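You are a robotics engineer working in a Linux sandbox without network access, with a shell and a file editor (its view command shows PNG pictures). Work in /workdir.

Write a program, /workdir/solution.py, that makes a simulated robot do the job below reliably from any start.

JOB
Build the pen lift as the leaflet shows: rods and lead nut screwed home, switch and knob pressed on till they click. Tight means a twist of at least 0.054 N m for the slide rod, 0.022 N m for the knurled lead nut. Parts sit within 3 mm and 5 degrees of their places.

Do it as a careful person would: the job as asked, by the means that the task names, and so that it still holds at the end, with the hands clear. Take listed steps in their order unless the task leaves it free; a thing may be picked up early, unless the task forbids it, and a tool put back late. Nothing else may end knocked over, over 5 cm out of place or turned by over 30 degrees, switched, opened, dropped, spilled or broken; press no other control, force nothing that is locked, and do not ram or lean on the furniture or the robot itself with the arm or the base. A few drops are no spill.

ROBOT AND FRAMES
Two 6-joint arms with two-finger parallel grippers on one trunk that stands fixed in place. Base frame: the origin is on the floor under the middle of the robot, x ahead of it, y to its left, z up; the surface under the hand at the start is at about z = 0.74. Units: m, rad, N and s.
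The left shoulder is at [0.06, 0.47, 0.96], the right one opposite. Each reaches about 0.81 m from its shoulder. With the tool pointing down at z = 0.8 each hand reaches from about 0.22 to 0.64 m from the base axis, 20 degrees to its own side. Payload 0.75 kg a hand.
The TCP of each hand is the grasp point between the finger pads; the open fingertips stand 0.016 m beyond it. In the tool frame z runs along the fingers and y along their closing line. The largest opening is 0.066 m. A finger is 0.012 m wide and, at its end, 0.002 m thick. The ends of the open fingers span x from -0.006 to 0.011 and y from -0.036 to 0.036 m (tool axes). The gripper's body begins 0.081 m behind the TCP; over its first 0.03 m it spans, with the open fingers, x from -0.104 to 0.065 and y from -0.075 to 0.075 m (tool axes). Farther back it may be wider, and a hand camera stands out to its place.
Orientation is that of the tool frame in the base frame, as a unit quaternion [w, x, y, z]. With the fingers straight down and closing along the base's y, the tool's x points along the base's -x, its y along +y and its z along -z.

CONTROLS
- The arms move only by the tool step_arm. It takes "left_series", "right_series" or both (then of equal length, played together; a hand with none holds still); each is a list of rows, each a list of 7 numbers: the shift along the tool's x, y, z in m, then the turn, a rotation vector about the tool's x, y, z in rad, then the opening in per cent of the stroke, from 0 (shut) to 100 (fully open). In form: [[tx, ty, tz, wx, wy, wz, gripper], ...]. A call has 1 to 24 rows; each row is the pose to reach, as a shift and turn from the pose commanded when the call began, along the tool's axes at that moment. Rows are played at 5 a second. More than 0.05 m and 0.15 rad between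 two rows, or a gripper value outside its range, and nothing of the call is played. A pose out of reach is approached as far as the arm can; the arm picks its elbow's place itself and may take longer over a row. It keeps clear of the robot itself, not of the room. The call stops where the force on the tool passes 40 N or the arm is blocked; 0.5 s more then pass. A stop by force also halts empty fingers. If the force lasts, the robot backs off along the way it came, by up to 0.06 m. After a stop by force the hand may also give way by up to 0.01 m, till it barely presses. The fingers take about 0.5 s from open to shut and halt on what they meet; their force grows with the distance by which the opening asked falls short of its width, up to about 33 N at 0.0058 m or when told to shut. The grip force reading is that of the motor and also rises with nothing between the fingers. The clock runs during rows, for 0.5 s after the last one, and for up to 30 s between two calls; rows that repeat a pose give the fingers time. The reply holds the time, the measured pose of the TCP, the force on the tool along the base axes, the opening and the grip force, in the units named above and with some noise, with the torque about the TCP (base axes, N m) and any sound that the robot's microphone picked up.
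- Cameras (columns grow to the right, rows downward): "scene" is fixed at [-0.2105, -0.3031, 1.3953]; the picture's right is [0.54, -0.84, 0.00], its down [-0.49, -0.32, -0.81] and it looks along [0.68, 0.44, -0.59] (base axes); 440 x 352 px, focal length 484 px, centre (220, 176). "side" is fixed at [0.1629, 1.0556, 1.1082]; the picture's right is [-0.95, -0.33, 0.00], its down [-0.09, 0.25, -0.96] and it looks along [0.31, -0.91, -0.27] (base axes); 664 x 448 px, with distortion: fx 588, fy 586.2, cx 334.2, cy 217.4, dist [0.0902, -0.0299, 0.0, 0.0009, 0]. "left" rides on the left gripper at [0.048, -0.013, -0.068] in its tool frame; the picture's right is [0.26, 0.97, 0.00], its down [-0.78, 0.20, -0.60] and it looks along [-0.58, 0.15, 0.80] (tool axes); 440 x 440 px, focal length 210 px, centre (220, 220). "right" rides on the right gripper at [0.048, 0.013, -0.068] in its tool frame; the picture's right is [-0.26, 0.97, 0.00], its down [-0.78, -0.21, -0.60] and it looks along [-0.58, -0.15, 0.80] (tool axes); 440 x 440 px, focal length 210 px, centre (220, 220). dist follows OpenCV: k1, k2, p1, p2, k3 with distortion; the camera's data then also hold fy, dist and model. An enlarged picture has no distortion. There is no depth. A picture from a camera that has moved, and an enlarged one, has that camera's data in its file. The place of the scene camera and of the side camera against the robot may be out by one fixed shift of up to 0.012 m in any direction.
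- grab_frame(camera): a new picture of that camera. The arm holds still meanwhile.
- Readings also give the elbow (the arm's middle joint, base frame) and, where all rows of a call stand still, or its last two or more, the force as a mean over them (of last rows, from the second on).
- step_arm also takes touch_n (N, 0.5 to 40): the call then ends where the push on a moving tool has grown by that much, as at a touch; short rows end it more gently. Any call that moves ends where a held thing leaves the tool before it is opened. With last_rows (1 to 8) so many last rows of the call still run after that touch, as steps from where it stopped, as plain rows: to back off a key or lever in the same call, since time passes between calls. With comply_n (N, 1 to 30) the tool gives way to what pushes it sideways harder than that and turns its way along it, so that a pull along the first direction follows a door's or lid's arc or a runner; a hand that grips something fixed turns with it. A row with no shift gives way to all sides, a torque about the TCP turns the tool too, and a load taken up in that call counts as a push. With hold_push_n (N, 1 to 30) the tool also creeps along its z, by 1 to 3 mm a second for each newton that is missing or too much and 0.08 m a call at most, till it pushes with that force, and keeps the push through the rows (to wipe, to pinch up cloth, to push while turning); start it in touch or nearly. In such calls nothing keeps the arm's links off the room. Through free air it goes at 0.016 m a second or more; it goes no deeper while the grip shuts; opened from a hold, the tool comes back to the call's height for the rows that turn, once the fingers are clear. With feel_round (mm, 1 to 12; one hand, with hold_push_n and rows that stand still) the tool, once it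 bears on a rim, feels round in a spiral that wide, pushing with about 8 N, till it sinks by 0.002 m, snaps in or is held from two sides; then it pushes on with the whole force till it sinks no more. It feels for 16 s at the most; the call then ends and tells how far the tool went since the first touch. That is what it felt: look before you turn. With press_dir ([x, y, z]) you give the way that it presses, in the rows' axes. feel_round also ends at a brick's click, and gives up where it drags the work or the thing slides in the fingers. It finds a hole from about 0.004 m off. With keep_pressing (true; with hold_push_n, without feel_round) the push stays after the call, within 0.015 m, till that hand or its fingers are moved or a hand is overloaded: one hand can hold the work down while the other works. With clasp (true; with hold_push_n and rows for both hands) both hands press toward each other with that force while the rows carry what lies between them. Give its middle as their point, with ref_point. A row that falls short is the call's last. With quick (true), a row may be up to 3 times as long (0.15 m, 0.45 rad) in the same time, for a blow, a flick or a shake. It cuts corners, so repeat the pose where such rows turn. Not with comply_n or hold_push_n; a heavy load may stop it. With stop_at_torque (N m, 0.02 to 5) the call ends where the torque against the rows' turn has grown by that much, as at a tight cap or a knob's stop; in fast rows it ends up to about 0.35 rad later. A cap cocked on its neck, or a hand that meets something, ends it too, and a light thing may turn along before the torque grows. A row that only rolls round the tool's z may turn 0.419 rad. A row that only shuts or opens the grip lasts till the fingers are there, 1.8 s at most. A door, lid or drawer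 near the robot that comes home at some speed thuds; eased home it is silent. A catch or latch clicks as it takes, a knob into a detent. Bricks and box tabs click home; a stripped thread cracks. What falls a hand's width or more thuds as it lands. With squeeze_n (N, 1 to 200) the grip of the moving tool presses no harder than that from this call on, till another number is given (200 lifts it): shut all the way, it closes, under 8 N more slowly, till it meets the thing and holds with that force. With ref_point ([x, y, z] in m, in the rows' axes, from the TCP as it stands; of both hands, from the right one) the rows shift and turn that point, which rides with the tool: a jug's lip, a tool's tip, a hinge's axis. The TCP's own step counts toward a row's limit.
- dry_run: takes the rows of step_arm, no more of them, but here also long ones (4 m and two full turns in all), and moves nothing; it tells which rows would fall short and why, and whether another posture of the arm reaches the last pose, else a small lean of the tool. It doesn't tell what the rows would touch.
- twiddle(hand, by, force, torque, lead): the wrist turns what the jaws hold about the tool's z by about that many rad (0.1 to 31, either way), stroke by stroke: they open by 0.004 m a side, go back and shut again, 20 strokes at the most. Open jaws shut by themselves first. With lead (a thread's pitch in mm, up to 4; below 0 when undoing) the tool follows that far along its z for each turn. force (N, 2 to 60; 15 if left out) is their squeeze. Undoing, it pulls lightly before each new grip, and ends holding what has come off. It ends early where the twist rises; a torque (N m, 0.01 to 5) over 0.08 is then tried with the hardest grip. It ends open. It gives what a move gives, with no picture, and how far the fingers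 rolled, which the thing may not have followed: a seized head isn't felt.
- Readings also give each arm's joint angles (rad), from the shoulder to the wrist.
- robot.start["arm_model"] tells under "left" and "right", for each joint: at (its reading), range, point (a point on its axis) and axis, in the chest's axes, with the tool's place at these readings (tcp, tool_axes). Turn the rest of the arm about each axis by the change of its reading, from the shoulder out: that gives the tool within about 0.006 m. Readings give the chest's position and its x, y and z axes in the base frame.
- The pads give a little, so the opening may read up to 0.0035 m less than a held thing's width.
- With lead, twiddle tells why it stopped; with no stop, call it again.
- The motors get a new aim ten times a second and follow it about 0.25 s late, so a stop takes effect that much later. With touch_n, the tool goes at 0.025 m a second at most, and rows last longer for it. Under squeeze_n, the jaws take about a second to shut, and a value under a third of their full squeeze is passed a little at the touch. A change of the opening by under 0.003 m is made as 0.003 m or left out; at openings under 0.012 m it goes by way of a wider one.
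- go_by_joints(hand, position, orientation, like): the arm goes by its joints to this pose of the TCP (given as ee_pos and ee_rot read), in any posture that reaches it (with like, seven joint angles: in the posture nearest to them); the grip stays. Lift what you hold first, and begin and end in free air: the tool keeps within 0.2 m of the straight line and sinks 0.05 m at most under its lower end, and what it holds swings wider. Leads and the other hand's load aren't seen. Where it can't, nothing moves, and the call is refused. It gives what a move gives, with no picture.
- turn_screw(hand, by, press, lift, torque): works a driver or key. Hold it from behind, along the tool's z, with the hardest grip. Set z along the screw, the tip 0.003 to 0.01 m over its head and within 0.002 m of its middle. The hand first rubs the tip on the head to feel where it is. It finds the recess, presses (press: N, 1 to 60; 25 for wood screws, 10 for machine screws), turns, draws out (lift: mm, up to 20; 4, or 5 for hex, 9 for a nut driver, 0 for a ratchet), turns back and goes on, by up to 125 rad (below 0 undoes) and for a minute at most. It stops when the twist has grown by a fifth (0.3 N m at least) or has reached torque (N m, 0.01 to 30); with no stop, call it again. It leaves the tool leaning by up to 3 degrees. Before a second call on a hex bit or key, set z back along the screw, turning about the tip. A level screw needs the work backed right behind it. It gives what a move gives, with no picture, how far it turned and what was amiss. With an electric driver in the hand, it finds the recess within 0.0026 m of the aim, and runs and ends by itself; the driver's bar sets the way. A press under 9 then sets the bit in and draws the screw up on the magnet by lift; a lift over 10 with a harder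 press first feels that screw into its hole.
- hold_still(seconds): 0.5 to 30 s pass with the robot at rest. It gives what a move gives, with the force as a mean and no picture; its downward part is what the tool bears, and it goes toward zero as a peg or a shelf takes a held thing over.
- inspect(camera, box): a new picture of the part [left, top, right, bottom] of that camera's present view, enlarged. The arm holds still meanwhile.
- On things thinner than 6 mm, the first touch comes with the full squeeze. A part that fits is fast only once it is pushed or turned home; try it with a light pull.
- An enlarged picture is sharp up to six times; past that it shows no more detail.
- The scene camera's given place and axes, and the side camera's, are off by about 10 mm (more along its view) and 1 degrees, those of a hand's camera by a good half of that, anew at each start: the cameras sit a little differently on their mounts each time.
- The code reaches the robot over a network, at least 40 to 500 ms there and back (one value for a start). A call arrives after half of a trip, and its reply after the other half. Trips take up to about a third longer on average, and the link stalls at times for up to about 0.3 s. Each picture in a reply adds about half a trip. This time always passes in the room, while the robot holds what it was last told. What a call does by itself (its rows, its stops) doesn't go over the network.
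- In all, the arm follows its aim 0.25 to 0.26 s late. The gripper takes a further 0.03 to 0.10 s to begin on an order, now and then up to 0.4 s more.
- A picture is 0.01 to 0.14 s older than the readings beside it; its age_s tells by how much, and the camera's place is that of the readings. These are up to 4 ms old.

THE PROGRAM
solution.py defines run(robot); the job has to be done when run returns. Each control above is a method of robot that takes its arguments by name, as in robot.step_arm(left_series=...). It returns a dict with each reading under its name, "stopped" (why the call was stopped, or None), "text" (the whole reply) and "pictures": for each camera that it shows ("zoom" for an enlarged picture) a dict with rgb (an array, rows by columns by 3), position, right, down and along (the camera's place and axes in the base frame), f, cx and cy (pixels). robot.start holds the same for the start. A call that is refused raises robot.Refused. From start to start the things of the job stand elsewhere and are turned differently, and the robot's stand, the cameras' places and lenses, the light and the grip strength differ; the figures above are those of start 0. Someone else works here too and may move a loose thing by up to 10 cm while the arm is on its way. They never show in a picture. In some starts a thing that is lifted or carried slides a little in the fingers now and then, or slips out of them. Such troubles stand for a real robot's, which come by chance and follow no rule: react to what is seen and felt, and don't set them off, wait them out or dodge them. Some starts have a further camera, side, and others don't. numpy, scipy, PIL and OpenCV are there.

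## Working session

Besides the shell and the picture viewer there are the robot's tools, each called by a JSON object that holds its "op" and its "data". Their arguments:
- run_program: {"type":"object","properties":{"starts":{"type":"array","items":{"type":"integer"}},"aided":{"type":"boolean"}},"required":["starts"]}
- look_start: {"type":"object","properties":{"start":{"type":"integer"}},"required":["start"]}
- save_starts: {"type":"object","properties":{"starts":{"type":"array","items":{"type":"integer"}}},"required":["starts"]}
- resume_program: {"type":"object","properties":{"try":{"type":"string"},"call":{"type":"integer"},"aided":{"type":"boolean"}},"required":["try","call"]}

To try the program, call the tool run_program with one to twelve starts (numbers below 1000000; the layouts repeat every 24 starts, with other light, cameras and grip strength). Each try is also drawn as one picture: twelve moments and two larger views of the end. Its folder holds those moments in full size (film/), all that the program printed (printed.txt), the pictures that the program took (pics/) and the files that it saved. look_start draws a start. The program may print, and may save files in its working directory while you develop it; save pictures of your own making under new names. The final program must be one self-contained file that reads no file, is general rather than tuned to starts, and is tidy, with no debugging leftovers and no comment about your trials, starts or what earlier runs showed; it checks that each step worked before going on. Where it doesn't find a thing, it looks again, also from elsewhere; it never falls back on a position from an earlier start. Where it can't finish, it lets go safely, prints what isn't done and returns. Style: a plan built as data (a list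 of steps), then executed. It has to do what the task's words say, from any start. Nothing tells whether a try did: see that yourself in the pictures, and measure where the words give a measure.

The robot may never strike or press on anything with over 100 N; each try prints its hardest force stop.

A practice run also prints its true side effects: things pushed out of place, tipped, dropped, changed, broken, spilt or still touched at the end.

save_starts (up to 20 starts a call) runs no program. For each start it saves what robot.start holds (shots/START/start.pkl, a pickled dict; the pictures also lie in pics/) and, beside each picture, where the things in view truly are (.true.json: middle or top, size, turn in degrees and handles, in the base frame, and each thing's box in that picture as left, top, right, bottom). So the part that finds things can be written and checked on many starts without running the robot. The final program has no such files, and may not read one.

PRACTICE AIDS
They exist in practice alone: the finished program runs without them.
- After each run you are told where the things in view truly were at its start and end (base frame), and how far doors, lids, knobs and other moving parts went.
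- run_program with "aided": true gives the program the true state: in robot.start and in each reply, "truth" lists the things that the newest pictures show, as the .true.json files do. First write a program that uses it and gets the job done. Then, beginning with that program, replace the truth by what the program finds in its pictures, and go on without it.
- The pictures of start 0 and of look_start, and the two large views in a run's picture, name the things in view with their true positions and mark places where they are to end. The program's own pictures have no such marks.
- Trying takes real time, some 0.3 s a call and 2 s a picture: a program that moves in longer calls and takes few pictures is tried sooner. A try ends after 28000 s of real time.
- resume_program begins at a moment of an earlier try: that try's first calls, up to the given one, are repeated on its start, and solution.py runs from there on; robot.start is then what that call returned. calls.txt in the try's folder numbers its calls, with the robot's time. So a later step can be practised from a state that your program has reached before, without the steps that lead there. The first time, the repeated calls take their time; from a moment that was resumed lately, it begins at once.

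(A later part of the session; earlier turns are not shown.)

```bash
cd /workdir && cat exp/e19.py && echo ------- && cat exp/e15.py && echo ------ && cat exp/rec.py && echo ----- && cat tools/mk.sh tools/final.sh
```

```text
_print=print
def print(*a):
    if not str(a[0]).startswith('Step') or 'Step 13' in a[0]: _print(str(a[0])[:110])
-------
_run=run
def run(robot):
    try: _run(Rec(robot))
    except Exception: fail(); print('CRASH',traceback.format_exc()[-300:])
    log('END cpu %d mem %d'%(time.process_time(),resource.getrusage(0).ru_maxrss/1e3))
------

import pickle, os, traceback, resource
np.set_printoptions(precision=1,suppress=True,linewidth=200)
REC=None
def wrap(a,period=2*np.pi): return (a+period/2)%period-period/2
class Rec:
    """dev only: logs every call and reply"""
    def __init__(s, robot):
        global REC; REC=s
        s.r=robot; s.start=robot.start; s.Refused=robot.Refused; s.tag=''; s.n=0; s.clock=0; s.last=robot.start; s.truth=[]
        s.f=open('calls.pkl','wb'); pickle.dump(('start','',{},robot.start),s.f); s.log=open('log.txt','w'); os.makedirs('dbg',exist_ok=True)
    def __getattr__(s,name):
        def call(**kw):
            r=getattr(s.r,name)(**kw); s.n+=1; s.last=r; s.clock=r.get('clock',s.clock); s.truth=r.get('truth') or s.truth
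            q=dict(r); q['pictures']={k:dict(p,rgb=cv2.imencode('.jpg',np.asarray(p['rgb'])[:,:,::-1],[cv2.IMWRITE_JPEG_QUALITY,97,cv2.IMWRITE_JPEG_SAMPLING_FACTOR,cv2.IMWRITE_JPEG_SAMPLING_FACTOR_444])[1]) for k,p in (r.get('pictures') or {}).items()}
            pickle.dump((name,s.tag,kw,q),s.f); s.f.flush()
            extra={k:v for k,v in r.items() if not k.startswith(('left_','right_','chest','left joints','right joints','stopped in','stops so far')) and k not in('text','clock','truth','pictures','arm_model') and v}
            if extra: log('   **',name,extra)
            return r
        return call
def log(*a):
    t=' '.join('%.2f'%x if isinstance(x,(float,np.floating)) else str(x) for x in a)
    if REC is None: print(t)
    else: REC.log.write('%d %ds %s\n'%(REC.n,REC.clock,t)); REC.log.flush()
def show(tag,view,shape,fit,guess):
    loc=apply(inv(fit.pose),fit.pivot) if hasattr(fit,'pivot') else np.zeros(3)
    log(tag,'sup %.2f n %d'%(fit.support,fit.count),(apply(fit.pose,loc)-apply(guess,loc))/MM,np.degrees(turn_vector(fit.pose[:3,:3]@guess[:3,:3].T)))
    im=view.rgb[:,:,::-1].copy()
    for u in visible_edges(view,shape,fit.pose)[2]: cv2.circle(im,tuple((u*16).astype(int).tolist()),8,(255,0,255),-1,cv2.LINE_AA,4)
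    if REC: pickle.dump((REC.n,tag,view.pose,guess,fit.pose,fit.support),open('fits.pkl','ab'))
    if REC: cv2.imwrite('dbg/%04d_%s.jpg'%(REC.n,tag.replace(' ','_')),im)
    else: SHOWN.append((tag,im))
SHOWN=[]; TOLD={}
KINDS={k.name:k for k in list(globals().values()) if isinstance(k,Kind)}
def state_of(B):
    b=B.bench
    return dict(arms=[{k:v for k,v in a.__dict__.items() if isinstance(v,(np.ndarray,float,int,bool,np.bool_))}|dict(load=b.things.index(a.load) if a.load else None) for a in B.arms],
        things=[(t.kind.name,{k:v for k,v in t.__dict__.items() if k!='kind'}) for t in b.things],fix=[p for s,p in b.fixtures],planned=[p for s,p in b.planned],start=B.robot.start,
        bench={k:v for k,v in b.__dict__.items() if isinstance(v,(np.ndarray,float)) or k=='emptied'},extra={k:v for k,v in B.__dict__.items() if isinstance(v,(np.ndarray,float))})
def save(B,name):
    pickle.dump(state_of(B),open('state_%s.pkl'%name,'wb')); log('SAVED',name,'at call',REC.n,'cpu %d mem %d'%(time.process_time(),resource.getrusage(0).ru_maxrss/1e3))
def restore(robot,path):
    S=pickle.load(open(path,'rb')); now=robot.start; robot.start=S['start']; B=Builder(robot); b=B.bench; b.__dict__.update(S['bench']); B.__dict__.update(S['extra'])
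    b.fixtures=list(zip([holder_board_shape(),peg_board_shape(),leaflet_shape()],S['fix']))
    for n,d in S['things']:
        t=Thing(KINDS[n],None); t.__dict__.update(d); b.things.append(t)
    b.base=b.fitted(BASE)[0]; b.planned=[(b.assembly(PLAN),p) for p in S.get('planned',[])]
    for a,d in zip(B.arms,S['arms']):
        a.__dict__.update(d); a.load=None if d['load'] is None else b.things[d['load']]; a.whole_width=None
        if now and 'left_ee_pos' in now: a.take(now)
    return B
def told(*names):
    for t in REC.truth:
        if any(n in t['name'] for n in names) and TOLD.get((t['name'],*t['centre']))!=t['yaw']:
            TOLD[(t['name'],*t['centre'])]=t['yaw']; log('   true',t['name'],t['centre'],t['yaw'],'tilt',t['tilt'],t['foot_top_z'])
def peek(B,point,r=0.06,cams=('scene','side')):
    for c in cams:
        p=B.robot.start['pictures'].get(c)
        if not p: continue
        v=View(p,picture_pose(p)); u=v.project(point); h=max(r*v.f/v.depth(point),30)
        box=[int(max(0,u[0]-h)),int(max(0,u[1]-h)),int(min(v.size[0],u[0]+h)),int(min(v.size[1],u[1]+h))]
        if min(box[2]-box[0],box[3]-box[1])<20: continue
        cv2.imwrite('dbg/%04d_%s.jpg'%(REC.n+1,c),np.asarray(REC.inspect(camera=c,box=box)['pictures']['zoom']['rgb'])[:,:,::-1])
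def fail():
    log(' | '.join(l.strip() for l in traceback.format_exc().split('\n') if l.strip() and not l.startswith('    ')).replace('File "solution.py", ',''))
-----
#!/bin/bash
cd /workdir; cat src/*.py exp/rec.py exp/$1.py > solution.py; python3 -c "import ast;ast.parse(open('solution.py').read())"
#!/bin/bash
cd /workdir; cat src/*.py | grep -v '#D$' > solution.py; python3 tools/lint.py
```

```bash
cd /workdir && cat exp/e15.py >> exp/e19.py && tools/mk.sh e19 && tail -12 solution.py && wc -l src/*.py && df -h . | tail -1
```

```text
        if min(box[2]-box[0],box[3]-box[1])<20: continue
        cv2.imwrite('dbg/%04d_%s.jpg'%(REC.n+1,c),np.asarray(REC.inspect(camera=c,box=box)['pictures']['zoom']['rgb'])[:,:,::-1])
def fail():
    log(' | '.join(l.strip() for l in traceback.format_exc().split('\n') if l.strip() and not l.startswith('    ')).replace('File "solution.py", ',''))
_print=print
def print(*a):
    if not str(a[0]).startswith('Step') or 'Step 13' in a[0]: _print(str(a[0])[:110])
_run=run
def run(robot):
    try: _run(Rec(robot))
    except Exception: fail(); print('CRASH',traceback.format_exc()[-300:])
    log('END cpu %d mem %d'%(time.process_time(),resource.getrusage(0).ru_maxrss/1e3))
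   149 src/a_kin.py
   354 src/b_fit.py
    77 src/c_hand.py
   234 src/d_arm.py
   158 src/e_parts.py
   117 src/f_survey.py
   183 src/g_bench.py
    39 src/h_plan.py
   304 src/i_grasp.py
   365 src/j_find.py
   197 src/k_look.py
   527 src/m_build.py
  2704 total
/dev/vda        252G   12G   70G  14% /
```

{"op": "run_program", "data": {"starts": [188]}}

```text
start 188: the program ran to its end; ended at 1974 s after 1001 calls; force stops 0; side effects: none; picture: runs/040_start188/film.png
truly, at the start (base frame, m): pen lift base middle [0.478, 0.245, 0.755], turned -93.0 degrees; lead screw motor middle [0.525, 0.558, 0.826], turned 77.0 degrees; pen carriage middle [0.41, 0.599, 0.756], turned -99.0 degrees; stop sleeve middle [0.49, 0.51, 0.766], turned 104.0 degrees; linear bearing middle [0.578, -0.062, 0.754], turned -180.0 degrees; rubber bumper middle [0.593, 0.064, 0.745], turned 47.0 degrees; stop sleeve middle [0.458, 0.475, 0.766], turned -90.0 degrees; linear bearing middle [0.527, -0.207, 0.754], turned 71.0 degrees; rubber bumper middle [0.47, 0.0, 0.754], turned -90.0 degrees; top bridge middle [0.404, 0.073, 0.759], turned -144.0 degrees; red-sealed bearing middle [0.47, -0.056, 0.758], turned -90.0 degrees; plotter pen middle [0.462, 0.388, 0.803], turned -90.0 degrees; copper pen weight middle [0.587, 0.186, 0.747], turned -13.0 degrees; slide rod middle [0.526, 0.455, 0.81], turned -90.0 degrees; slide rod middle [0.526, 0.39, 0.81], turned -90.0 degrees; knurled lead nut middle [0.59, 0.121, 0.748], turned 28.0 degrees
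truly, at the end (base frame, m): pen lift base middle [0.479, 0.245, 0.755], turned -93.0 degrees; lead screw motor middle [0.489, 0.245, 0.831], turned -93.0 degrees; pen carriage middle [0.468, 0.247, 0.814], turned -93.0 degrees; stop sleeve middle [0.486, 0.193, 0.787], turned -17.0 degrees; linear bearing middle [0.492, 0.297, 0.823], turned -173.0 degrees; rubber bumper middle [0.491, 0.297, 0.842], turned -173.0 degrees; stop sleeve middle [0.491, 0.297, 0.787], turned -131.0 degrees; linear bearing middle [0.486, 0.193, 0.823], turned 165.0 degrees; rubber bumper middle [0.486, 0.193, 0.842], turned -36.0 degrees; top bridge middle [0.489, 0.245, 0.881], turned -93.0 degrees; red-sealed bearing middle [0.489, 0.245, 0.886], turned -37.0 degrees; plotter pen middle [0.446, 0.248, 0.812], turned -4.0 degrees; copper pen weight middle [0.447, 0.248, 0.833], turned 72.0 degrees; slide rod middle [0.486, 0.193, 0.824], turned 101.0 degrees; slide rod middle [0.492, 0.297, 0.824], turned 110.0 degrees; knurled lead nut middle [0.489, 0.245, 0.828], turned -15.0 degrees
Trying again: the left arm was stopped: stopped in row 9 (left hand): the held thing left the tool; the comman
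Trying again: the bumper is not between the fingers.
Step 13: the weight is in place.
```

{"op": "run_program", "data": {"starts": [189,190,191,192,193,194,195,196,197,198,199]}}

```text
start 189: the program ran to its end; ended at 2175 s after 1061 calls; force stops 0; side effects: none; picture: runs/041_start189/film.png
truly, at the start (base frame, m): pen lift base middle [0.47, 0.018, 0.755], turned -80.0 degrees; lead screw motor middle [0.586, 0.03, 0.817], turned 19.0 degrees; pen carriage middle [0.359, 0.243, 0.759], turned -92.0 degrees; stop sleeve middle [0.703, 0.298, 0.757], turned -103.0 degrees; linear bearing middle [0.593, 0.143, 0.754], turned 103.0 degrees; rubber bumper middle [0.603, -0.119, 0.745], turned -29.0 degrees; stop sleeve middle [0.431, 0.273, 0.766], turned -92.0 degrees; linear bearing middle [0.7, -0.273, 0.754], turned -163.0 degrees; rubber bumper middle [0.47, -0.2, 0.754], turned -90.0 degrees; top bridge middle [0.42, -0.37, 0.752], turned -85.0 degrees; red-sealed bearing middle [0.47, -0.256, 0.758], turned -90.0 degrees; plotter pen middle [0.431, 0.186, 0.803], turned -92.0 degrees; copper pen weight middle [0.585, -0.228, 0.747], turned -108.0 degrees; slide rod middle [0.498, 0.251, 0.81], turned -92.0 degrees; slide rod middle [0.495, 0.186, 0.81], turned -92.0 degrees; knurled lead nut middle [0.614, -0.376, 0.748], turned 129.0 degrees
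truly, at the end (base frame, m): pen lift base middle [0.353, 0.049, 0.755], turned -78.0 degrees; lead screw motor middle [0.363, 0.051, 0.831], turned -78.0 degrees; pen carriage middle [0.343, 0.047, 0.814], turned -78.0 degrees; stop sleeve middle [0.373, 0.0, 0.787], turned -94.0 degrees; linear bearing middle [0.374, 0.0, 0.823], turned 112.0 degrees; rubber bumper middle [0.351, 0.101, 0.842], turned 98.0 degrees; stop sleeve middle [0.351, 0.102, 0.787], turned 71.0 degrees; linear bearing middle [0.352, 0.102, 0.823], turned 68.0 degrees; rubber bumper middle [0.374, 0.0, 0.842], turned -159.0 degrees; top bridge middle [0.362, 0.051, 0.881], turned -78.0 degrees; red-sealed bearing middle [0.363, 0.051, 0.886], turned 113.0 degrees; plotter pen middle [0.321, 0.042, 0.811], turned -171.0 degrees; copper pen weight middle [0.321, 0.042, 0.833], turned -144.0 degrees; slide rod middle [0.374, 0.0, 0.824], turned 78.0 degrees; slide rod middle [0.351, 0.102, 0.824], turned 77.0 degrees; knurled lead nut middle [0.363, 0.051, 0.828], turned 44.0 degrees
Trying again: the motor does not go in.
Step 13: the weight is in place.

start 190: the program ran to its end; ended at 1887 s after 981 calls; force stops 0; side effects: none; picture: runs/041_start190/film.png
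truly, at the start (base frame, m): pen lift base middle [0.428, 0.173, 0.755], turned -84.0 degrees; lead screw motor middle [0.527, 0.573, 0.817], turned -85.0 degrees; pen carriage middle [0.331, 0.384, 0.759], turned -92.0 degrees; stop sleeve middle [0.366, 0.618, 0.757], turned 50.0 degrees; linear bearing middle [0.297, -0.025, 0.763], turned -25.0 degrees; rubber bumper middle [0.412, 0.052, 0.751], turned -174.0 degrees; stop sleeve middle [0.402, 0.414, 0.766], turned -92.0 degrees; linear bearing middle [0.377, 0.007, 0.763], turned 158.0 degrees; rubber bumper middle [0.419, -0.044, 0.754], turned -93.0 degrees; top bridge middle [0.331, -0.162, 0.756], turned 58.0 degrees; red-sealed bearing middle [0.416, -0.1, 0.758], turned -93.0 degrees; plotter pen middle [0.403, 0.327, 0.803], turned -92.0 degrees; copper pen weight middle [0.418, -0.214, 0.747], turned -104.0 degrees; slide rod middle [0.47, 0.391, 0.81], turned -92.0 degrees; slide rod middle [0.467, 0.326, 0.81], turned -92.0 degrees; knurled lead nut middle [0.477, -0.185, 0.753], turned 96.0 degrees
truly, at the end (base frame, m): pen lift base middle [0.426, 0.174, 0.755], turned -83.0 degrees; lead screw motor middle [0.436, 0.175, 0.831], turned -84.0 degrees; pen carriage middle [0.415, 0.173, 0.814], turned -83.0 degrees; stop sleeve middle [0.442, 0.124, 0.787], turned -79.0 degrees; linear bearing middle [0.442, 0.124, 0.823], turned 78.0 degrees; rubber bumper middle [0.43, 0.227, 0.842], turned -162.0 degrees; stop sleeve middle [0.43, 0.227, 0.787], turned 20.0 degrees; linear bearing middle [0.43, 0.227, 0.823], turned 176.0 degrees; rubber bumper middle [0.442, 0.124, 0.842], turned -12.0 degrees; top bridge middle [0.436, 0.175, 0.881], turned 97.0 degrees; red-sealed bearing middle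 [0.436, 0.175, 0.886], turned -54.0 degrees; plotter pen middle [0.394, 0.17, 0.812], turned 179.0 degrees; copper pen weight middle [0.394, 0.17, 0.833], turned 40.0 degrees; slide rod middle [0.442, 0.123, 0.824], turned 96.0 degrees; slide rod middle [0.43, 0.227, 0.824], turned 94.0 degrees; knurled lead nut middle [0.436, 0.175, 0.828], turned -167.0 degrees
Trying again: the motor does not go in.
Trying again: the motor does not go in.
Trying again: the linear bearing is not where it was.
Step 13: the weight is in place.

start 191: the program ran to its end; ended at 1561 s after 831 calls; force stops 0; side effects: none; picture: runs/041_start191/film.png
truly, at the start (base frame, m): pen lift base middle [0.461, 0.27, 0.755], turned -100.0 degrees; lead screw motor middle [0.598, 0.627, 0.817], turned -80.0 degrees; pen carriage middle [0.351, 0.524, 0.759], turned 90.0 degrees; stop sleeve middle [0.524, 0.419, 0.766], turned -31.0 degrees; linear bearing middle [0.487, -0.108, 0.754], turned -18.0 degrees; rubber bumper middle [0.591, 0.418, 0.745], turned 114.0 degrees; stop sleeve middle [0.437, 0.538, 0.766], turned -89.0 degrees; linear bearing middle [0.505, 0.109, 0.763], turned -35.0 degrees; rubber bumper middle [0.47, 0.05, 0.754], turned -90.0 degrees; top bridge middle [0.38, -0.137, 0.751], turned 100.0 degrees; red-sealed bearing middle [0.47, -0.006, 0.758], turned -90.0 degrees; plotter pen middle [0.442, 0.451, 0.803], turned -89.0 degrees; copper pen weight middle [0.548, 0.125, 0.756], turned 122.0 degrees; slide rod middle [0.505, 0.519, 0.81], turned -89.0 degrees; slide rod middle [0.506, 0.454, 0.81], turned -89.0 degrees; knurled lead nut middle [0.269, 0.232, 0.748], turned 163.0 degrees
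truly, at the end (base frame, m): pen lift base middle [0.459, 0.271, 0.755], turned -100.0 degrees; lead screw motor middle [0.469, 0.269, 0.831], turned -101.0 degrees; pen carriage middle [0.449, 0.272, 0.814], turned -100.0 degrees; stop sleeve middle [0.46, 0.218, 0.787], turned -154.0 degrees; linear bearing middle [0.478, 0.32, 0.823], turned 48.0 degrees; rubber bumper middle [0.46, 0.218, 0.842], turned 29.0 degrees; stop sleeve middle [0.478, 0.321, 0.787], turned 123.0 degrees; linear bearing middle [0.46, 0.218, 0.823], turned -108.0 degrees; rubber bumper middle [0.478, 0.32, 0.842], turned 80.0 degrees; top bridge middle [0.469, 0.269, 0.881], turned -100.0 degrees; red-sealed bearing middle [0.469, 0.269, 0.886], turned 93.0 degrees; plotter pen middle [0.428, 0.275, 0.812], turned 170.0 degrees; copper pen weight middle [0.428, 0.275, 0.833], turned 125.0 degrees; slide rod middle [0.46, 0.218, 0.824], turned 104.0 degrees; slide rod middle [0.478, 0.32, 0.824], turned 126.0 degrees; knurled lead nut middle [0.469, 0.269, 0.828], turned -79.0 degrees
Step 13: the weight is in place.

start 192: the program ran to its end; ended at 1923 s after 876 calls; force stops 0; side effects: none; picture: runs/041_start192/film.png
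truly, at the start (base frame, m): pen lift base middle [0.507, 0.233, 0.755], turned -102.0 degrees; lead screw motor middle [0.67, 0.546, 0.817], turned -27.0 degrees; pen carriage middle [0.373, 0.44, 0.759], turned -90.0 degrees; stop sleeve middle [0.504, 0.496, 0.766], turned -147.0 degrees; linear bearing middle [0.298, -0.144, 0.754], turned -13.0 degrees; rubber bumper middle [0.47, 0.058, 0.754], turned -90.0 degrees; stop sleeve middle [0.443, 0.473, 0.766], turned -90.0 degrees; linear bearing middle [0.409, -0.076, 0.763], turned 63.0 degrees; rubber bumper middle [0.47, 0.0, 0.754], turned -90.0 degrees; top bridge middle [0.406, 0.055, 0.763], turned -153.0 degrees; red-sealed bearing middle [0.47, -0.056, 0.758], turned -90.0 degrees; plotter pen middle [0.447, 0.386, 0.803], turned -90.0 degrees; copper pen weight middle [0.609, 0.165, 0.747], turned -172.0 degrees; slide rod middle [0.511, 0.453, 0.81], turned -90.0 degrees; slide rod middle [0.511, 0.388, 0.81], turned -90.0 degrees; knurled lead nut middle [0.272, -0.073, 0.748], turned 53.0 degrees
truly, at the end (base frame, m): pen lift base middle [0.505, 0.233, 0.755], turned -102.0 degrees; lead screw motor middle [0.515, 0.23, 0.831], turned -102.0 degrees; pen carriage middle [0.495, 0.235, 0.814], turned -102.0 degrees; stop sleeve middle [0.503, 0.18, 0.787], turned 94.0 degrees; linear bearing middle [0.525, 0.281, 0.823], turned 70.0 degrees; rubber bumper middle [0.525, 0.281, 0.842], turned -47.0 degrees; stop sleeve middle [0.525, 0.282, 0.787], turned 125.0 degrees; linear bearing middle [0.504, 0.18, 0.823], turned 126.0 degrees; rubber bumper middle [0.504, 0.18, 0.842], turned -54.0 degrees; top bridge middle [0.514, 0.231, 0.881], turned -102.0 degrees; red-sealed bearing middle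 [0.515, 0.23, 0.886], turned -135.0 degrees; plotter pen middle [0.473, 0.239, 0.812], turned 167.0 degrees; copper pen weight middle [0.473, 0.24, 0.833], turned -25.0 degrees; slide rod middle [0.525, 0.282, 0.824], turned 122.0 degrees; slide rod middle [0.504, 0.18, 0.824], turned 100.0 degrees; knurled lead nut middle [0.515, 0.23, 0.828], turned 168.0 degrees
Trying again: the motor does not go in.
Trying again: the motor does not go in.
Trying again: the motor does not go in.
Step 13: the weight is in place.

start 193: the program ran to its end; ended at 1799 s after 911 calls; force stops 0; side effects: none; picture: runs/041_start193/film.png
truly, at the start (base frame, m): pen lift base middle [0.424, 0.192, 0.755], turned -86.0 degrees; lead screw motor middle [0.658, 0.515, 0.817], turned 16.0 degrees; pen carriage middle [0.327, 0.399, 0.759], turned -92.0 degrees; stop sleeve middle [0.527, 0.448, 0.757], turned -16.0 degrees; linear bearing middle [0.451, 0.07, 0.754], turned 110.0 degrees; rubber bumper middle [0.557, 0.237, 0.745], turned -101.0 degrees; stop sleeve middle [0.398, 0.43, 0.766], turned -92.0 degrees; linear bearing middle [0.328, -0.16, 0.763], turned -135.0 degrees; rubber bumper middle [0.42, -0.05, 0.754], turned -90.0 degrees; top bridge middle [0.388, -0.227, 0.746], turned -174.0 degrees; red-sealed bearing middle [0.42, -0.106, 0.758], turned -90.0 degrees; plotter pen middle [0.399, 0.342, 0.803], turned -92.0 degrees; copper pen weight middle [0.57, -0.116, 0.747], turned 139.0 degrees; slide rod middle [0.466, 0.407, 0.81], turned -92.0 degrees; slide rod middle [0.463, 0.342, 0.81], turned -92.0 degrees; knurled lead nut middle [0.31, -0.05, 0.757], turned -76.0 degrees
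truly, at the end (base frame, m): pen lift base middle [0.424, 0.192, 0.755], turned -86.0 degrees; lead screw motor middle [0.434, 0.192, 0.831], turned -87.0 degrees; pen carriage middle [0.413, 0.191, 0.814], turned -86.0 degrees; stop sleeve middle [0.436, 0.141, 0.787], turned -128.0 degrees; linear bearing middle [0.437, 0.14, 0.823], turned 54.0 degrees; rubber bumper middle [0.436, 0.14, 0.842], turned -180.0 degrees; stop sleeve middle [0.43, 0.244, 0.787], turned 101.0 degrees; linear bearing middle [0.43, 0.244, 0.823], turned -69.0 degrees; rubber bumper middle [0.43, 0.244, 0.842], turned -59.0 degrees; top bridge middle [0.434, 0.192, 0.881], turned 94.0 degrees; red-sealed bearing middle [0.434, 0.192, 0.886], turned -134.0 degrees; plotter pen middle [0.392, 0.189, 0.812], turned -177.0 degrees; copper pen weight middle [0.391, 0.189, 0.833], turned -141.0 degrees; slide rod middle [0.437, 0.141, 0.824], turned 74.0 degrees; slide rod middle [0.43, 0.244, 0.824], turned 103.0 degrees; knurled lead nut middle [0.434, 0.192, 0.828], turned -55.0 degrees
Trying again: the bridge is not where it was.
Step 13: the weight is in place.

start 194: the program ran to its end; ended at 1977 s after 980 calls; force stops 0; side effects: none; picture: runs/041_start194/film.png
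truly, at the start (base frame, m): pen lift base middle [0.529, 0.044, 0.755], turned -92.0 degrees; lead screw motor middle [0.463, 0.475, 0.817], turned 111.0 degrees; pen carriage middle [0.428, 0.281, 0.759], turned -95.0 degrees; stop sleeve middle [0.57, 0.312, 0.766], turned -82.0 degrees; linear bearing middle [0.32, -0.024, 0.754], turned -57.0 degrees; rubber bumper middle [0.59, -0.136, 0.754], turned 101.0 degrees; stop sleeve middle [0.502, 0.307, 0.766], turned -95.0 degrees; linear bearing middle [0.698, -0.215, 0.754], turned 129.0 degrees; rubber bumper middle [0.52, -0.15, 0.754], turned -90.0 degrees; top bridge middle [0.631, 0.04, 0.746], turned -90.0 degrees; red-sealed bearing middle [0.52, -0.206, 0.758], turned -90.0 degrees; plotter pen middle [0.498, 0.22, 0.803], turned -95.0 degrees; copper pen weight middle [0.393, -0.137, 0.756], turned -7.0 degrees; slide rod middle [0.567, 0.281, 0.81], turned -95.0 degrees; slide rod middle [0.562, 0.216, 0.81], turned -95.0 degrees; knurled lead nut middle [0.534, -0.345, 0.748], turned 151.0 degrees
truly, at the end (base frame, m): pen lift base middle [0.412, 0.097, 0.755], turned -90.0 degrees; lead screw motor middle [0.422, 0.097, 0.831], turned -91.0 degrees; pen carriage middle [0.401, 0.098, 0.814], turned -90.0 degrees; stop sleeve middle [0.422, 0.149, 0.787], turned 124.0 degrees; linear bearing middle [0.422, 0.046, 0.823], turned -34.0 degrees; rubber bumper middle [0.421, 0.149, 0.842], turned -99.0 degrees; stop sleeve middle [0.422, 0.045, 0.787], turned 68.0 degrees; linear bearing middle [0.422, 0.149, 0.823], turned -100.0 degrees; rubber bumper middle [0.422, 0.045, 0.842], turned -11.0 degrees; top bridge middle [0.422, 0.097, 0.881], turned -90.0 degrees; red-sealed bearing middle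 [0.422, 0.097, 0.886], turned 101.0 degrees; plotter pen middle [0.38, 0.098, 0.812], turned 173.0 degrees; copper pen weight middle [0.379, 0.098, 0.833], turned 177.0 degrees; slide rod middle [0.422, 0.149, 0.824], turned 85.0 degrees; slide rod middle [0.422, 0.045, 0.824], turned -95.0 degrees; knurled lead nut middle [0.422, 0.097, 0.828], turned -53.0 degrees
Step 13: the weight is in place.

start 195: the program ran to its end; ended at 2048 s after 1025 calls; force stops 0; side effects: none; picture: runs/041_start195/film.png
truly, at the start (base frame, m): pen lift base middle [0.472, 0.175, 0.755], turned -123.0 degrees; lead screw motor middle [0.375, 0.579, 0.817], turned 88.0 degrees; pen carriage middle [0.379, 0.468, 0.759], turned -87.0 degrees; stop sleeve middle [0.365, 0.371, 0.766], turned 63.0 degrees; linear bearing middle [0.331, -0.256, 0.754], turned 1.0 degrees; rubber bumper middle [0.646, -0.144, 0.745], turned 26.0 degrees; stop sleeve middle [0.461, 0.421, 0.766], turned -90.0 degrees; linear bearing middle [0.302, 0.085, 0.754], turned 153.0 degrees; rubber bumper middle [0.47, -0.05, 0.754], turned -90.0 degrees; top bridge middle [0.377, -0.08, 0.763], turned 92.0 degrees; red-sealed bearing middle [0.47, -0.106, 0.758], turned -90.0 degrees; plotter pen middle [0.465, 0.334, 0.803], turned -90.0 degrees; copper pen weight middle [0.548, 0.03, 0.756], turned -21.0 degrees; slide rod middle [0.529, 0.401, 0.81], turned -90.0 degrees; slide rod middle [0.529, 0.336, 0.81], turned -90.0 degrees; knurled lead nut middle [0.539, -0.251, 0.748], turned 86.0 degrees
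truly, at the end (base frame, m): pen lift base middle [0.472, 0.175, 0.755], turned -122.0 degrees; lead screw motor middle [0.481, 0.17, 0.831], turned -122.0 degrees; pen carriage middle [0.463, 0.181, 0.814], turned -122.0 degrees; stop sleeve middle [0.508, 0.214, 0.787], turned -131.0 degrees; linear bearing middle [0.509, 0.214, 0.823], turned 159.0 degrees; rubber bumper middle [0.508, 0.214, 0.842], turned -94.0 degrees; stop sleeve middle [0.453, 0.126, 0.787], turned 35.0 degrees; linear bearing middle [0.453, 0.126, 0.823], turned -73.0 degrees; rubber bumper middle [0.453, 0.126, 0.842], turned -72.0 degrees; top bridge middle [0.481, 0.17, 0.881], turned -122.0 degrees; red-sealed bearing middle [0.481, 0.17, 0.886], turned 144.0 degrees; plotter pen middle [0.446, 0.193, 0.812], turned -33.0 degrees; copper pen weight middle [0.446, 0.193, 0.833], turned -30.0 degrees; slide rod middle [0.508, 0.214, 0.824], turned 102.0 degrees; slide rod middle [0.453, 0.126, 0.824], turned 102.0 degrees; knurled lead nut middle [0.481, 0.17, 0.828], turned -65.0 degrees
Trying again: the left arm was stopped: stopped in row 7 (left hand): the held thing left the tool; the comman
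Trying again: the switch is not between the fingers.
Step 13: the weight is in place.

start 196: the program ran to its end; ended at 1790 s after 890 calls; force stops 0; side effects: none; picture: runs/041_start196/film.png
truly, at the start (base frame, m): pen lift base middle [0.512, 0.207, 0.755], turned -88.0 degrees; lead screw motor middle [0.465, 0.615, 0.817], turned -58.0 degrees; pen carriage middle [0.37, 0.434, 0.759], turned -92.0 degrees; stop sleeve middle [0.602, 0.421, 0.757], turned 72.0 degrees; linear bearing middle [0.301, -0.168, 0.754], turned -131.0 degrees; rubber bumper middle [0.604, -0.002, 0.745], turned -7.0 degrees; stop sleeve middle [0.441, 0.465, 0.766], turned -92.0 degrees; linear bearing middle [0.306, 0.154, 0.754], turned -172.0 degrees; rubber bumper middle [0.47, 0.0, 0.754], turned -90.0 degrees; top bridge middle [0.405, 0.07, 0.76], turned -90.0 degrees; red-sealed bearing middle [0.47, -0.056, 0.758], turned -90.0 degrees; plotter pen middle [0.443, 0.378, 0.803], turned -92.0 degrees; copper pen weight middle [0.342, -0.081, 0.756], turned -7.0 degrees; slide rod middle [0.509, 0.443, 0.81], turned -92.0 degrees; slide rod middle [0.507, 0.378, 0.81], turned -92.0 degrees; knurled lead nut middle [0.621, -0.151, 0.748], turned 65.0 degrees
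truly, at the end (base frame, m): pen lift base middle [0.506, 0.206, 0.755], turned -90.0 degrees; lead screw motor middle [0.516, 0.206, 0.831], turned -90.0 degrees; pen carriage middle [0.495, 0.207, 0.814], turned -90.0 degrees; stop sleeve middle [0.515, 0.155, 0.787], turned 86.0 degrees; linear bearing middle [0.516, 0.259, 0.823], turned -60.0 degrees; rubber bumper middle [0.516, 0.258, 0.842], turned -31.0 degrees; stop sleeve middle [0.517, 0.259, 0.787], turned 74.0 degrees; linear bearing middle [0.515, 0.154, 0.823], turned -149.0 degrees; rubber bumper middle [0.515, 0.154, 0.842], turned -45.0 degrees; top bridge middle [0.516, 0.206, 0.881], turned 90.0 degrees; red-sealed bearing middle [0.516, 0.206, 0.886], turned -56.0 degrees; plotter pen middle [0.474, 0.207, 0.812], turned 177.0 degrees; copper pen weight middle [0.473, 0.208, 0.833], turned 48.0 degrees; slide rod middle [0.516, 0.258, 0.824], turned 110.0 degrees; slide rod middle [0.515, 0.154, 0.824], turned 94.0 degrees; knurled lead nut middle [0.516, 0.206, 0.828], turned 35.0 degrees
Trying again: the left arm was stopped: stopped in row 6 (left hand): the held thing left the tool; the comman
Step 13: the weight is in place.

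start 197: the program ran to its end; ended at 2304 s after 1068 calls; force stops 0; side effects: none; picture: runs/041_start197/film.png
truly, at the start (base frame, m): pen lift base middle [0.465, 0.105, 0.755], turned -95.0 degrees; lead screw motor middle [0.548, 0.148, 0.761], turned 95.0 degrees; pen carriage middle [0.379, 0.435, 0.759], turned 104.0 degrees; stop sleeve middle [0.629, 0.292, 0.757], turned 89.0 degrees; linear bearing middle [0.298, 0.12, 0.754], turned 76.0 degrees; rubber bumper middle [0.553, -0.166, 0.751], turned 157.0 degrees; stop sleeve middle [0.458, 0.375, 0.766], turned -90.0 degrees; linear bearing middle [0.48, -0.292, 0.754], turned 129.0 degrees; top bridge middle [0.43, -0.079, 0.764], turned 136.0 degrees; red-sealed bearing middle [0.458, -0.165, 0.758], turned -95.0 degrees; plotter pen middle [0.462, 0.288, 0.803], turned -90.0 degrees; copper pen weight middle [0.362, -0.241, 0.752], turned -3.0 degrees; slide rod middle [0.526, 0.355, 0.81], turned -90.0 degrees; slide rod middle [0.526, 0.29, 0.81], turned -90.0 degrees; knurled lead nut middle [0.559, 0.105, 0.748], turned -171.0 degrees; plunger switch middle [0.612, -0.166, 0.749], turned 8.0 degrees
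truly, at the end (base frame, m): pen lift base middle [0.451, 0.123, 0.755], turned -94.0 degrees; lead screw motor middle [0.461, 0.122, 0.831], turned -94.0 degrees; pen carriage middle [0.44, 0.124, 0.814], turned -94.0 degrees; stop sleeve middle [0.457, 0.071, 0.787], turned 115.0 degrees; linear bearing middle [0.457, 0.07, 0.823], turned -123.0 degrees; rubber bumper middle [0.464, 0.174, 0.842], turned 75.0 degrees; stop sleeve middle [0.465, 0.174, 0.787], turned -129.0 degrees; linear bearing middle [0.464, 0.174, 0.823], turned 165.0 degrees; rubber bumper middle [0.457, 0.07, 0.842], turned 179.0 degrees; top bridge middle [0.461, 0.122, 0.881], turned -94.0 degrees; red-sealed bearing middle [0.461, 0.122, 0.886], turned 7.0 degrees; plotter pen middle [0.419, 0.125, 0.812], turned 170.0 degrees; copper pen weight middle [0.418, 0.125, 0.833], turned -83.0 degrees; slide rod middle [0.457, 0.07, 0.824], turned 101.0 degrees; slide rod middle [0.464, 0.174, 0.824], turned 111.0 degrees; knurled lead nut middle [0.461, 0.122, 0.828], turned -161.0 degrees
Trying again: the linear bearing is not where it was.
Step 13: the weight is in place.

start 198: the program ran to its end; ended at 2209 s after 964 calls; force stops 0; side effects: none; picture: runs/041_start198/film.png
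truly, at the start (base frame, m): pen lift base middle [0.444, 0.182, 0.755], turned -92.0 degrees; lead screw motor middle [0.536, 0.533, 0.817], turned 151.0 degrees; pen carriage middle [0.302, 0.412, 0.759], turned -99.0 degrees; stop sleeve middle [0.62, 0.439, 0.757], turned -146.0 degrees; linear bearing middle [0.581, -0.152, 0.754], turned 133.0 degrees; rubber bumper middle [0.418, 0.065, 0.745], turned 99.0 degrees; stop sleeve middle [0.377, 0.433, 0.766], turned -99.0 degrees; linear bearing middle [0.499, 0.056, 0.754], turned -163.0 degrees; rubber bumper middle [0.42, -0.05, 0.754], turned -90.0 degrees; top bridge middle [0.404, -0.028, 0.764], turned 151.0 degrees; red-sealed bearing middle [0.42, -0.106, 0.758], turned -90.0 degrees; plotter pen middle [0.367, 0.346, 0.803], turned -99.0 degrees; copper pen weight middle [0.347, -0.26, 0.747], turned 163.0 degrees; slide rod middle [0.441, 0.402, 0.81], turned -99.0 degrees; slide rod middle [0.431, 0.338, 0.81], turned -99.0 degrees; knurled lead nut middle [0.299, -0.134, 0.757], turned -165.0 degrees
truly, at the end (base frame, m): pen lift base middle [0.44, 0.182, 0.755], turned -93.0 degrees; lead screw motor middle [0.45, 0.181, 0.831], turned -93.0 degrees; pen carriage middle [0.429, 0.183, 0.814], turned -93.0 degrees; stop sleeve middle [0.447, 0.13, 0.787], turned -111.0 degrees; linear bearing middle [0.452, 0.233, 0.823], turned -168.0 degrees; rubber bumper middle [0.447, 0.129, 0.842], turned 163.0 degrees; stop sleeve middle [0.452, 0.233, 0.787], turned 6.0 degrees; linear bearing middle [0.447, 0.129, 0.823], turned -108.0 degrees; rubber bumper middle [0.452, 0.233, 0.842], turned 173.0 degrees; top bridge middle [0.45, 0.181, 0.881], turned 87.0 degrees; red-sealed bearing middle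 [0.45, 0.181, 0.886], turned -50.0 degrees; plotter pen middle [0.408, 0.184, 0.812], turned 165.0 degrees; copper pen weight middle [0.407, 0.184, 0.833], turned 105.0 degrees; slide rod middle [0.452, 0.233, 0.824], turned 99.0 degrees; slide rod middle [0.447, 0.129, 0.824], turned 99.0 degrees; knurled lead nut middle [0.45, 0.181, 0.828], turned 111.0 degrees
Trying again: the bumper is not where it was.
Step 13: the weight is in place.

start 199: the program ran to its end; ended at 1993 s after 879 calls; force stops 0; side effects: none; picture: runs/041_start199/film.png
truly, at the start (base frame, m): pen lift base middle [0.49, 0.181, 0.755], turned -83.0 degrees; lead screw motor middle [0.604, 0.54, 0.817], turned -116.0 degrees; pen carriage middle [0.362, 0.417, 0.759], turned 73.0 degrees; stop sleeve middle [0.596, 0.231, 0.757], turned -43.0 degrees; linear bearing middle [0.558, -0.062, 0.763], turned -101.0 degrees; rubber bumper middle [0.59, 0.026, 0.745], turned 101.0 degrees; stop sleeve middle [0.437, 0.427, 0.766], turned -91.0 degrees; linear bearing middle [0.599, 0.089, 0.754], turned 109.0 degrees; rubber bumper middle [0.47, -0.05, 0.754], turned -90.0 degrees; top bridge middle [0.386, 0.01, 0.762], turned 113.0 degrees; red-sealed bearing middle [0.47, -0.106, 0.758], turned -90.0 degrees; plotter pen middle [0.44, 0.34, 0.803], turned -91.0 degrees; copper pen weight middle [0.659, -0.169, 0.747], turned -77.0 degrees; slide rod middle [0.505, 0.406, 0.81], turned -91.0 degrees; slide rod middle [0.504, 0.341, 0.81], turned -91.0 degrees; knurled lead nut middle [0.617, -0.12, 0.748], turned -111.0 degrees
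truly, at the end (base frame, m): pen lift base middle [0.489, 0.182, 0.755], turned -83.0 degrees; lead screw motor middle [0.499, 0.183, 0.831], turned -83.0 degrees; pen carriage middle [0.479, 0.181, 0.814], turned -83.0 degrees; stop sleeve middle [0.492, 0.235, 0.787], turned -51.0 degrees; linear bearing middle [0.492, 0.235, 0.822], turned 62.0 degrees; rubber bumper middle [0.351, 0.118, 0.745], turned -33.0 degrees; stop sleeve middle [0.505, 0.132, 0.787], turned 78.0 degrees; linear bearing middle [0.506, 0.132, 0.822], turned -138.0 degrees; rubber bumper middle [0.47, -0.05, 0.754], turned -90.0 degrees; top bridge middle [0.386, 0.01, 0.762], turned 113.0 degrees; red-sealed bearing middle [0.47, -0.106, 0.758], turned -90.0 degrees; plotter pen middle [0.44, 0.34, 0.803], turned -91.0 degrees; copper pen weight middle [0.659, -0.169, 0.747], turned -77.0 degrees; slide rod middle [0.493, 0.235, 0.824], turned 118.0 degrees; slide rod middle [0.506, 0.131, 0.824], turned 96.0 degrees; knurled lead nut middle [0.688, -0.103, 0.748], turned -117.0 degrees
Trying again: the lead nut is not where it was.
Trying again: there was no room to take the lead nut.
Trying again: there was no room to take the lead nut.
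Trying again: there was no room to take the lead nut.
Trying again: there was no room to take the lead nut.
Trying again: there was no room to take the lead nut.
Trying again: there was no room to take the lead nut.
Trying again: there was no room to take the lead nut.
Trying again: there was no room to take the lead nut.
Trying again: there was no room to take the lead nut.
Trying again: there was no room to take the lead nut.
Trying again: there was no room to take the lead nut.
Trying again: there was no room to take the lead nut.
Trying again: there was no room to take the lead nut.
Trying again: there was no room to take the lead nut.
Trying again: there was no room to take the lead nut.
Trying again: there was no room to take the lead nut.
Trying again: there was no room to take the lead nut.
Trying again: there was no room to take the lead nut.
Trying again: there was no room to take the lead nut.
Trying again: there was no room to take the lead nut.
Trying again: there was no room to take the lead nut.
Trying again: there was no room to take the lead nut.
Trying again: there was no room to take the lead nut.
Stopping: there was no room to take the lead nut. Not fitted: lead nut, switch, bumper, bumper, bridge, red be
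```

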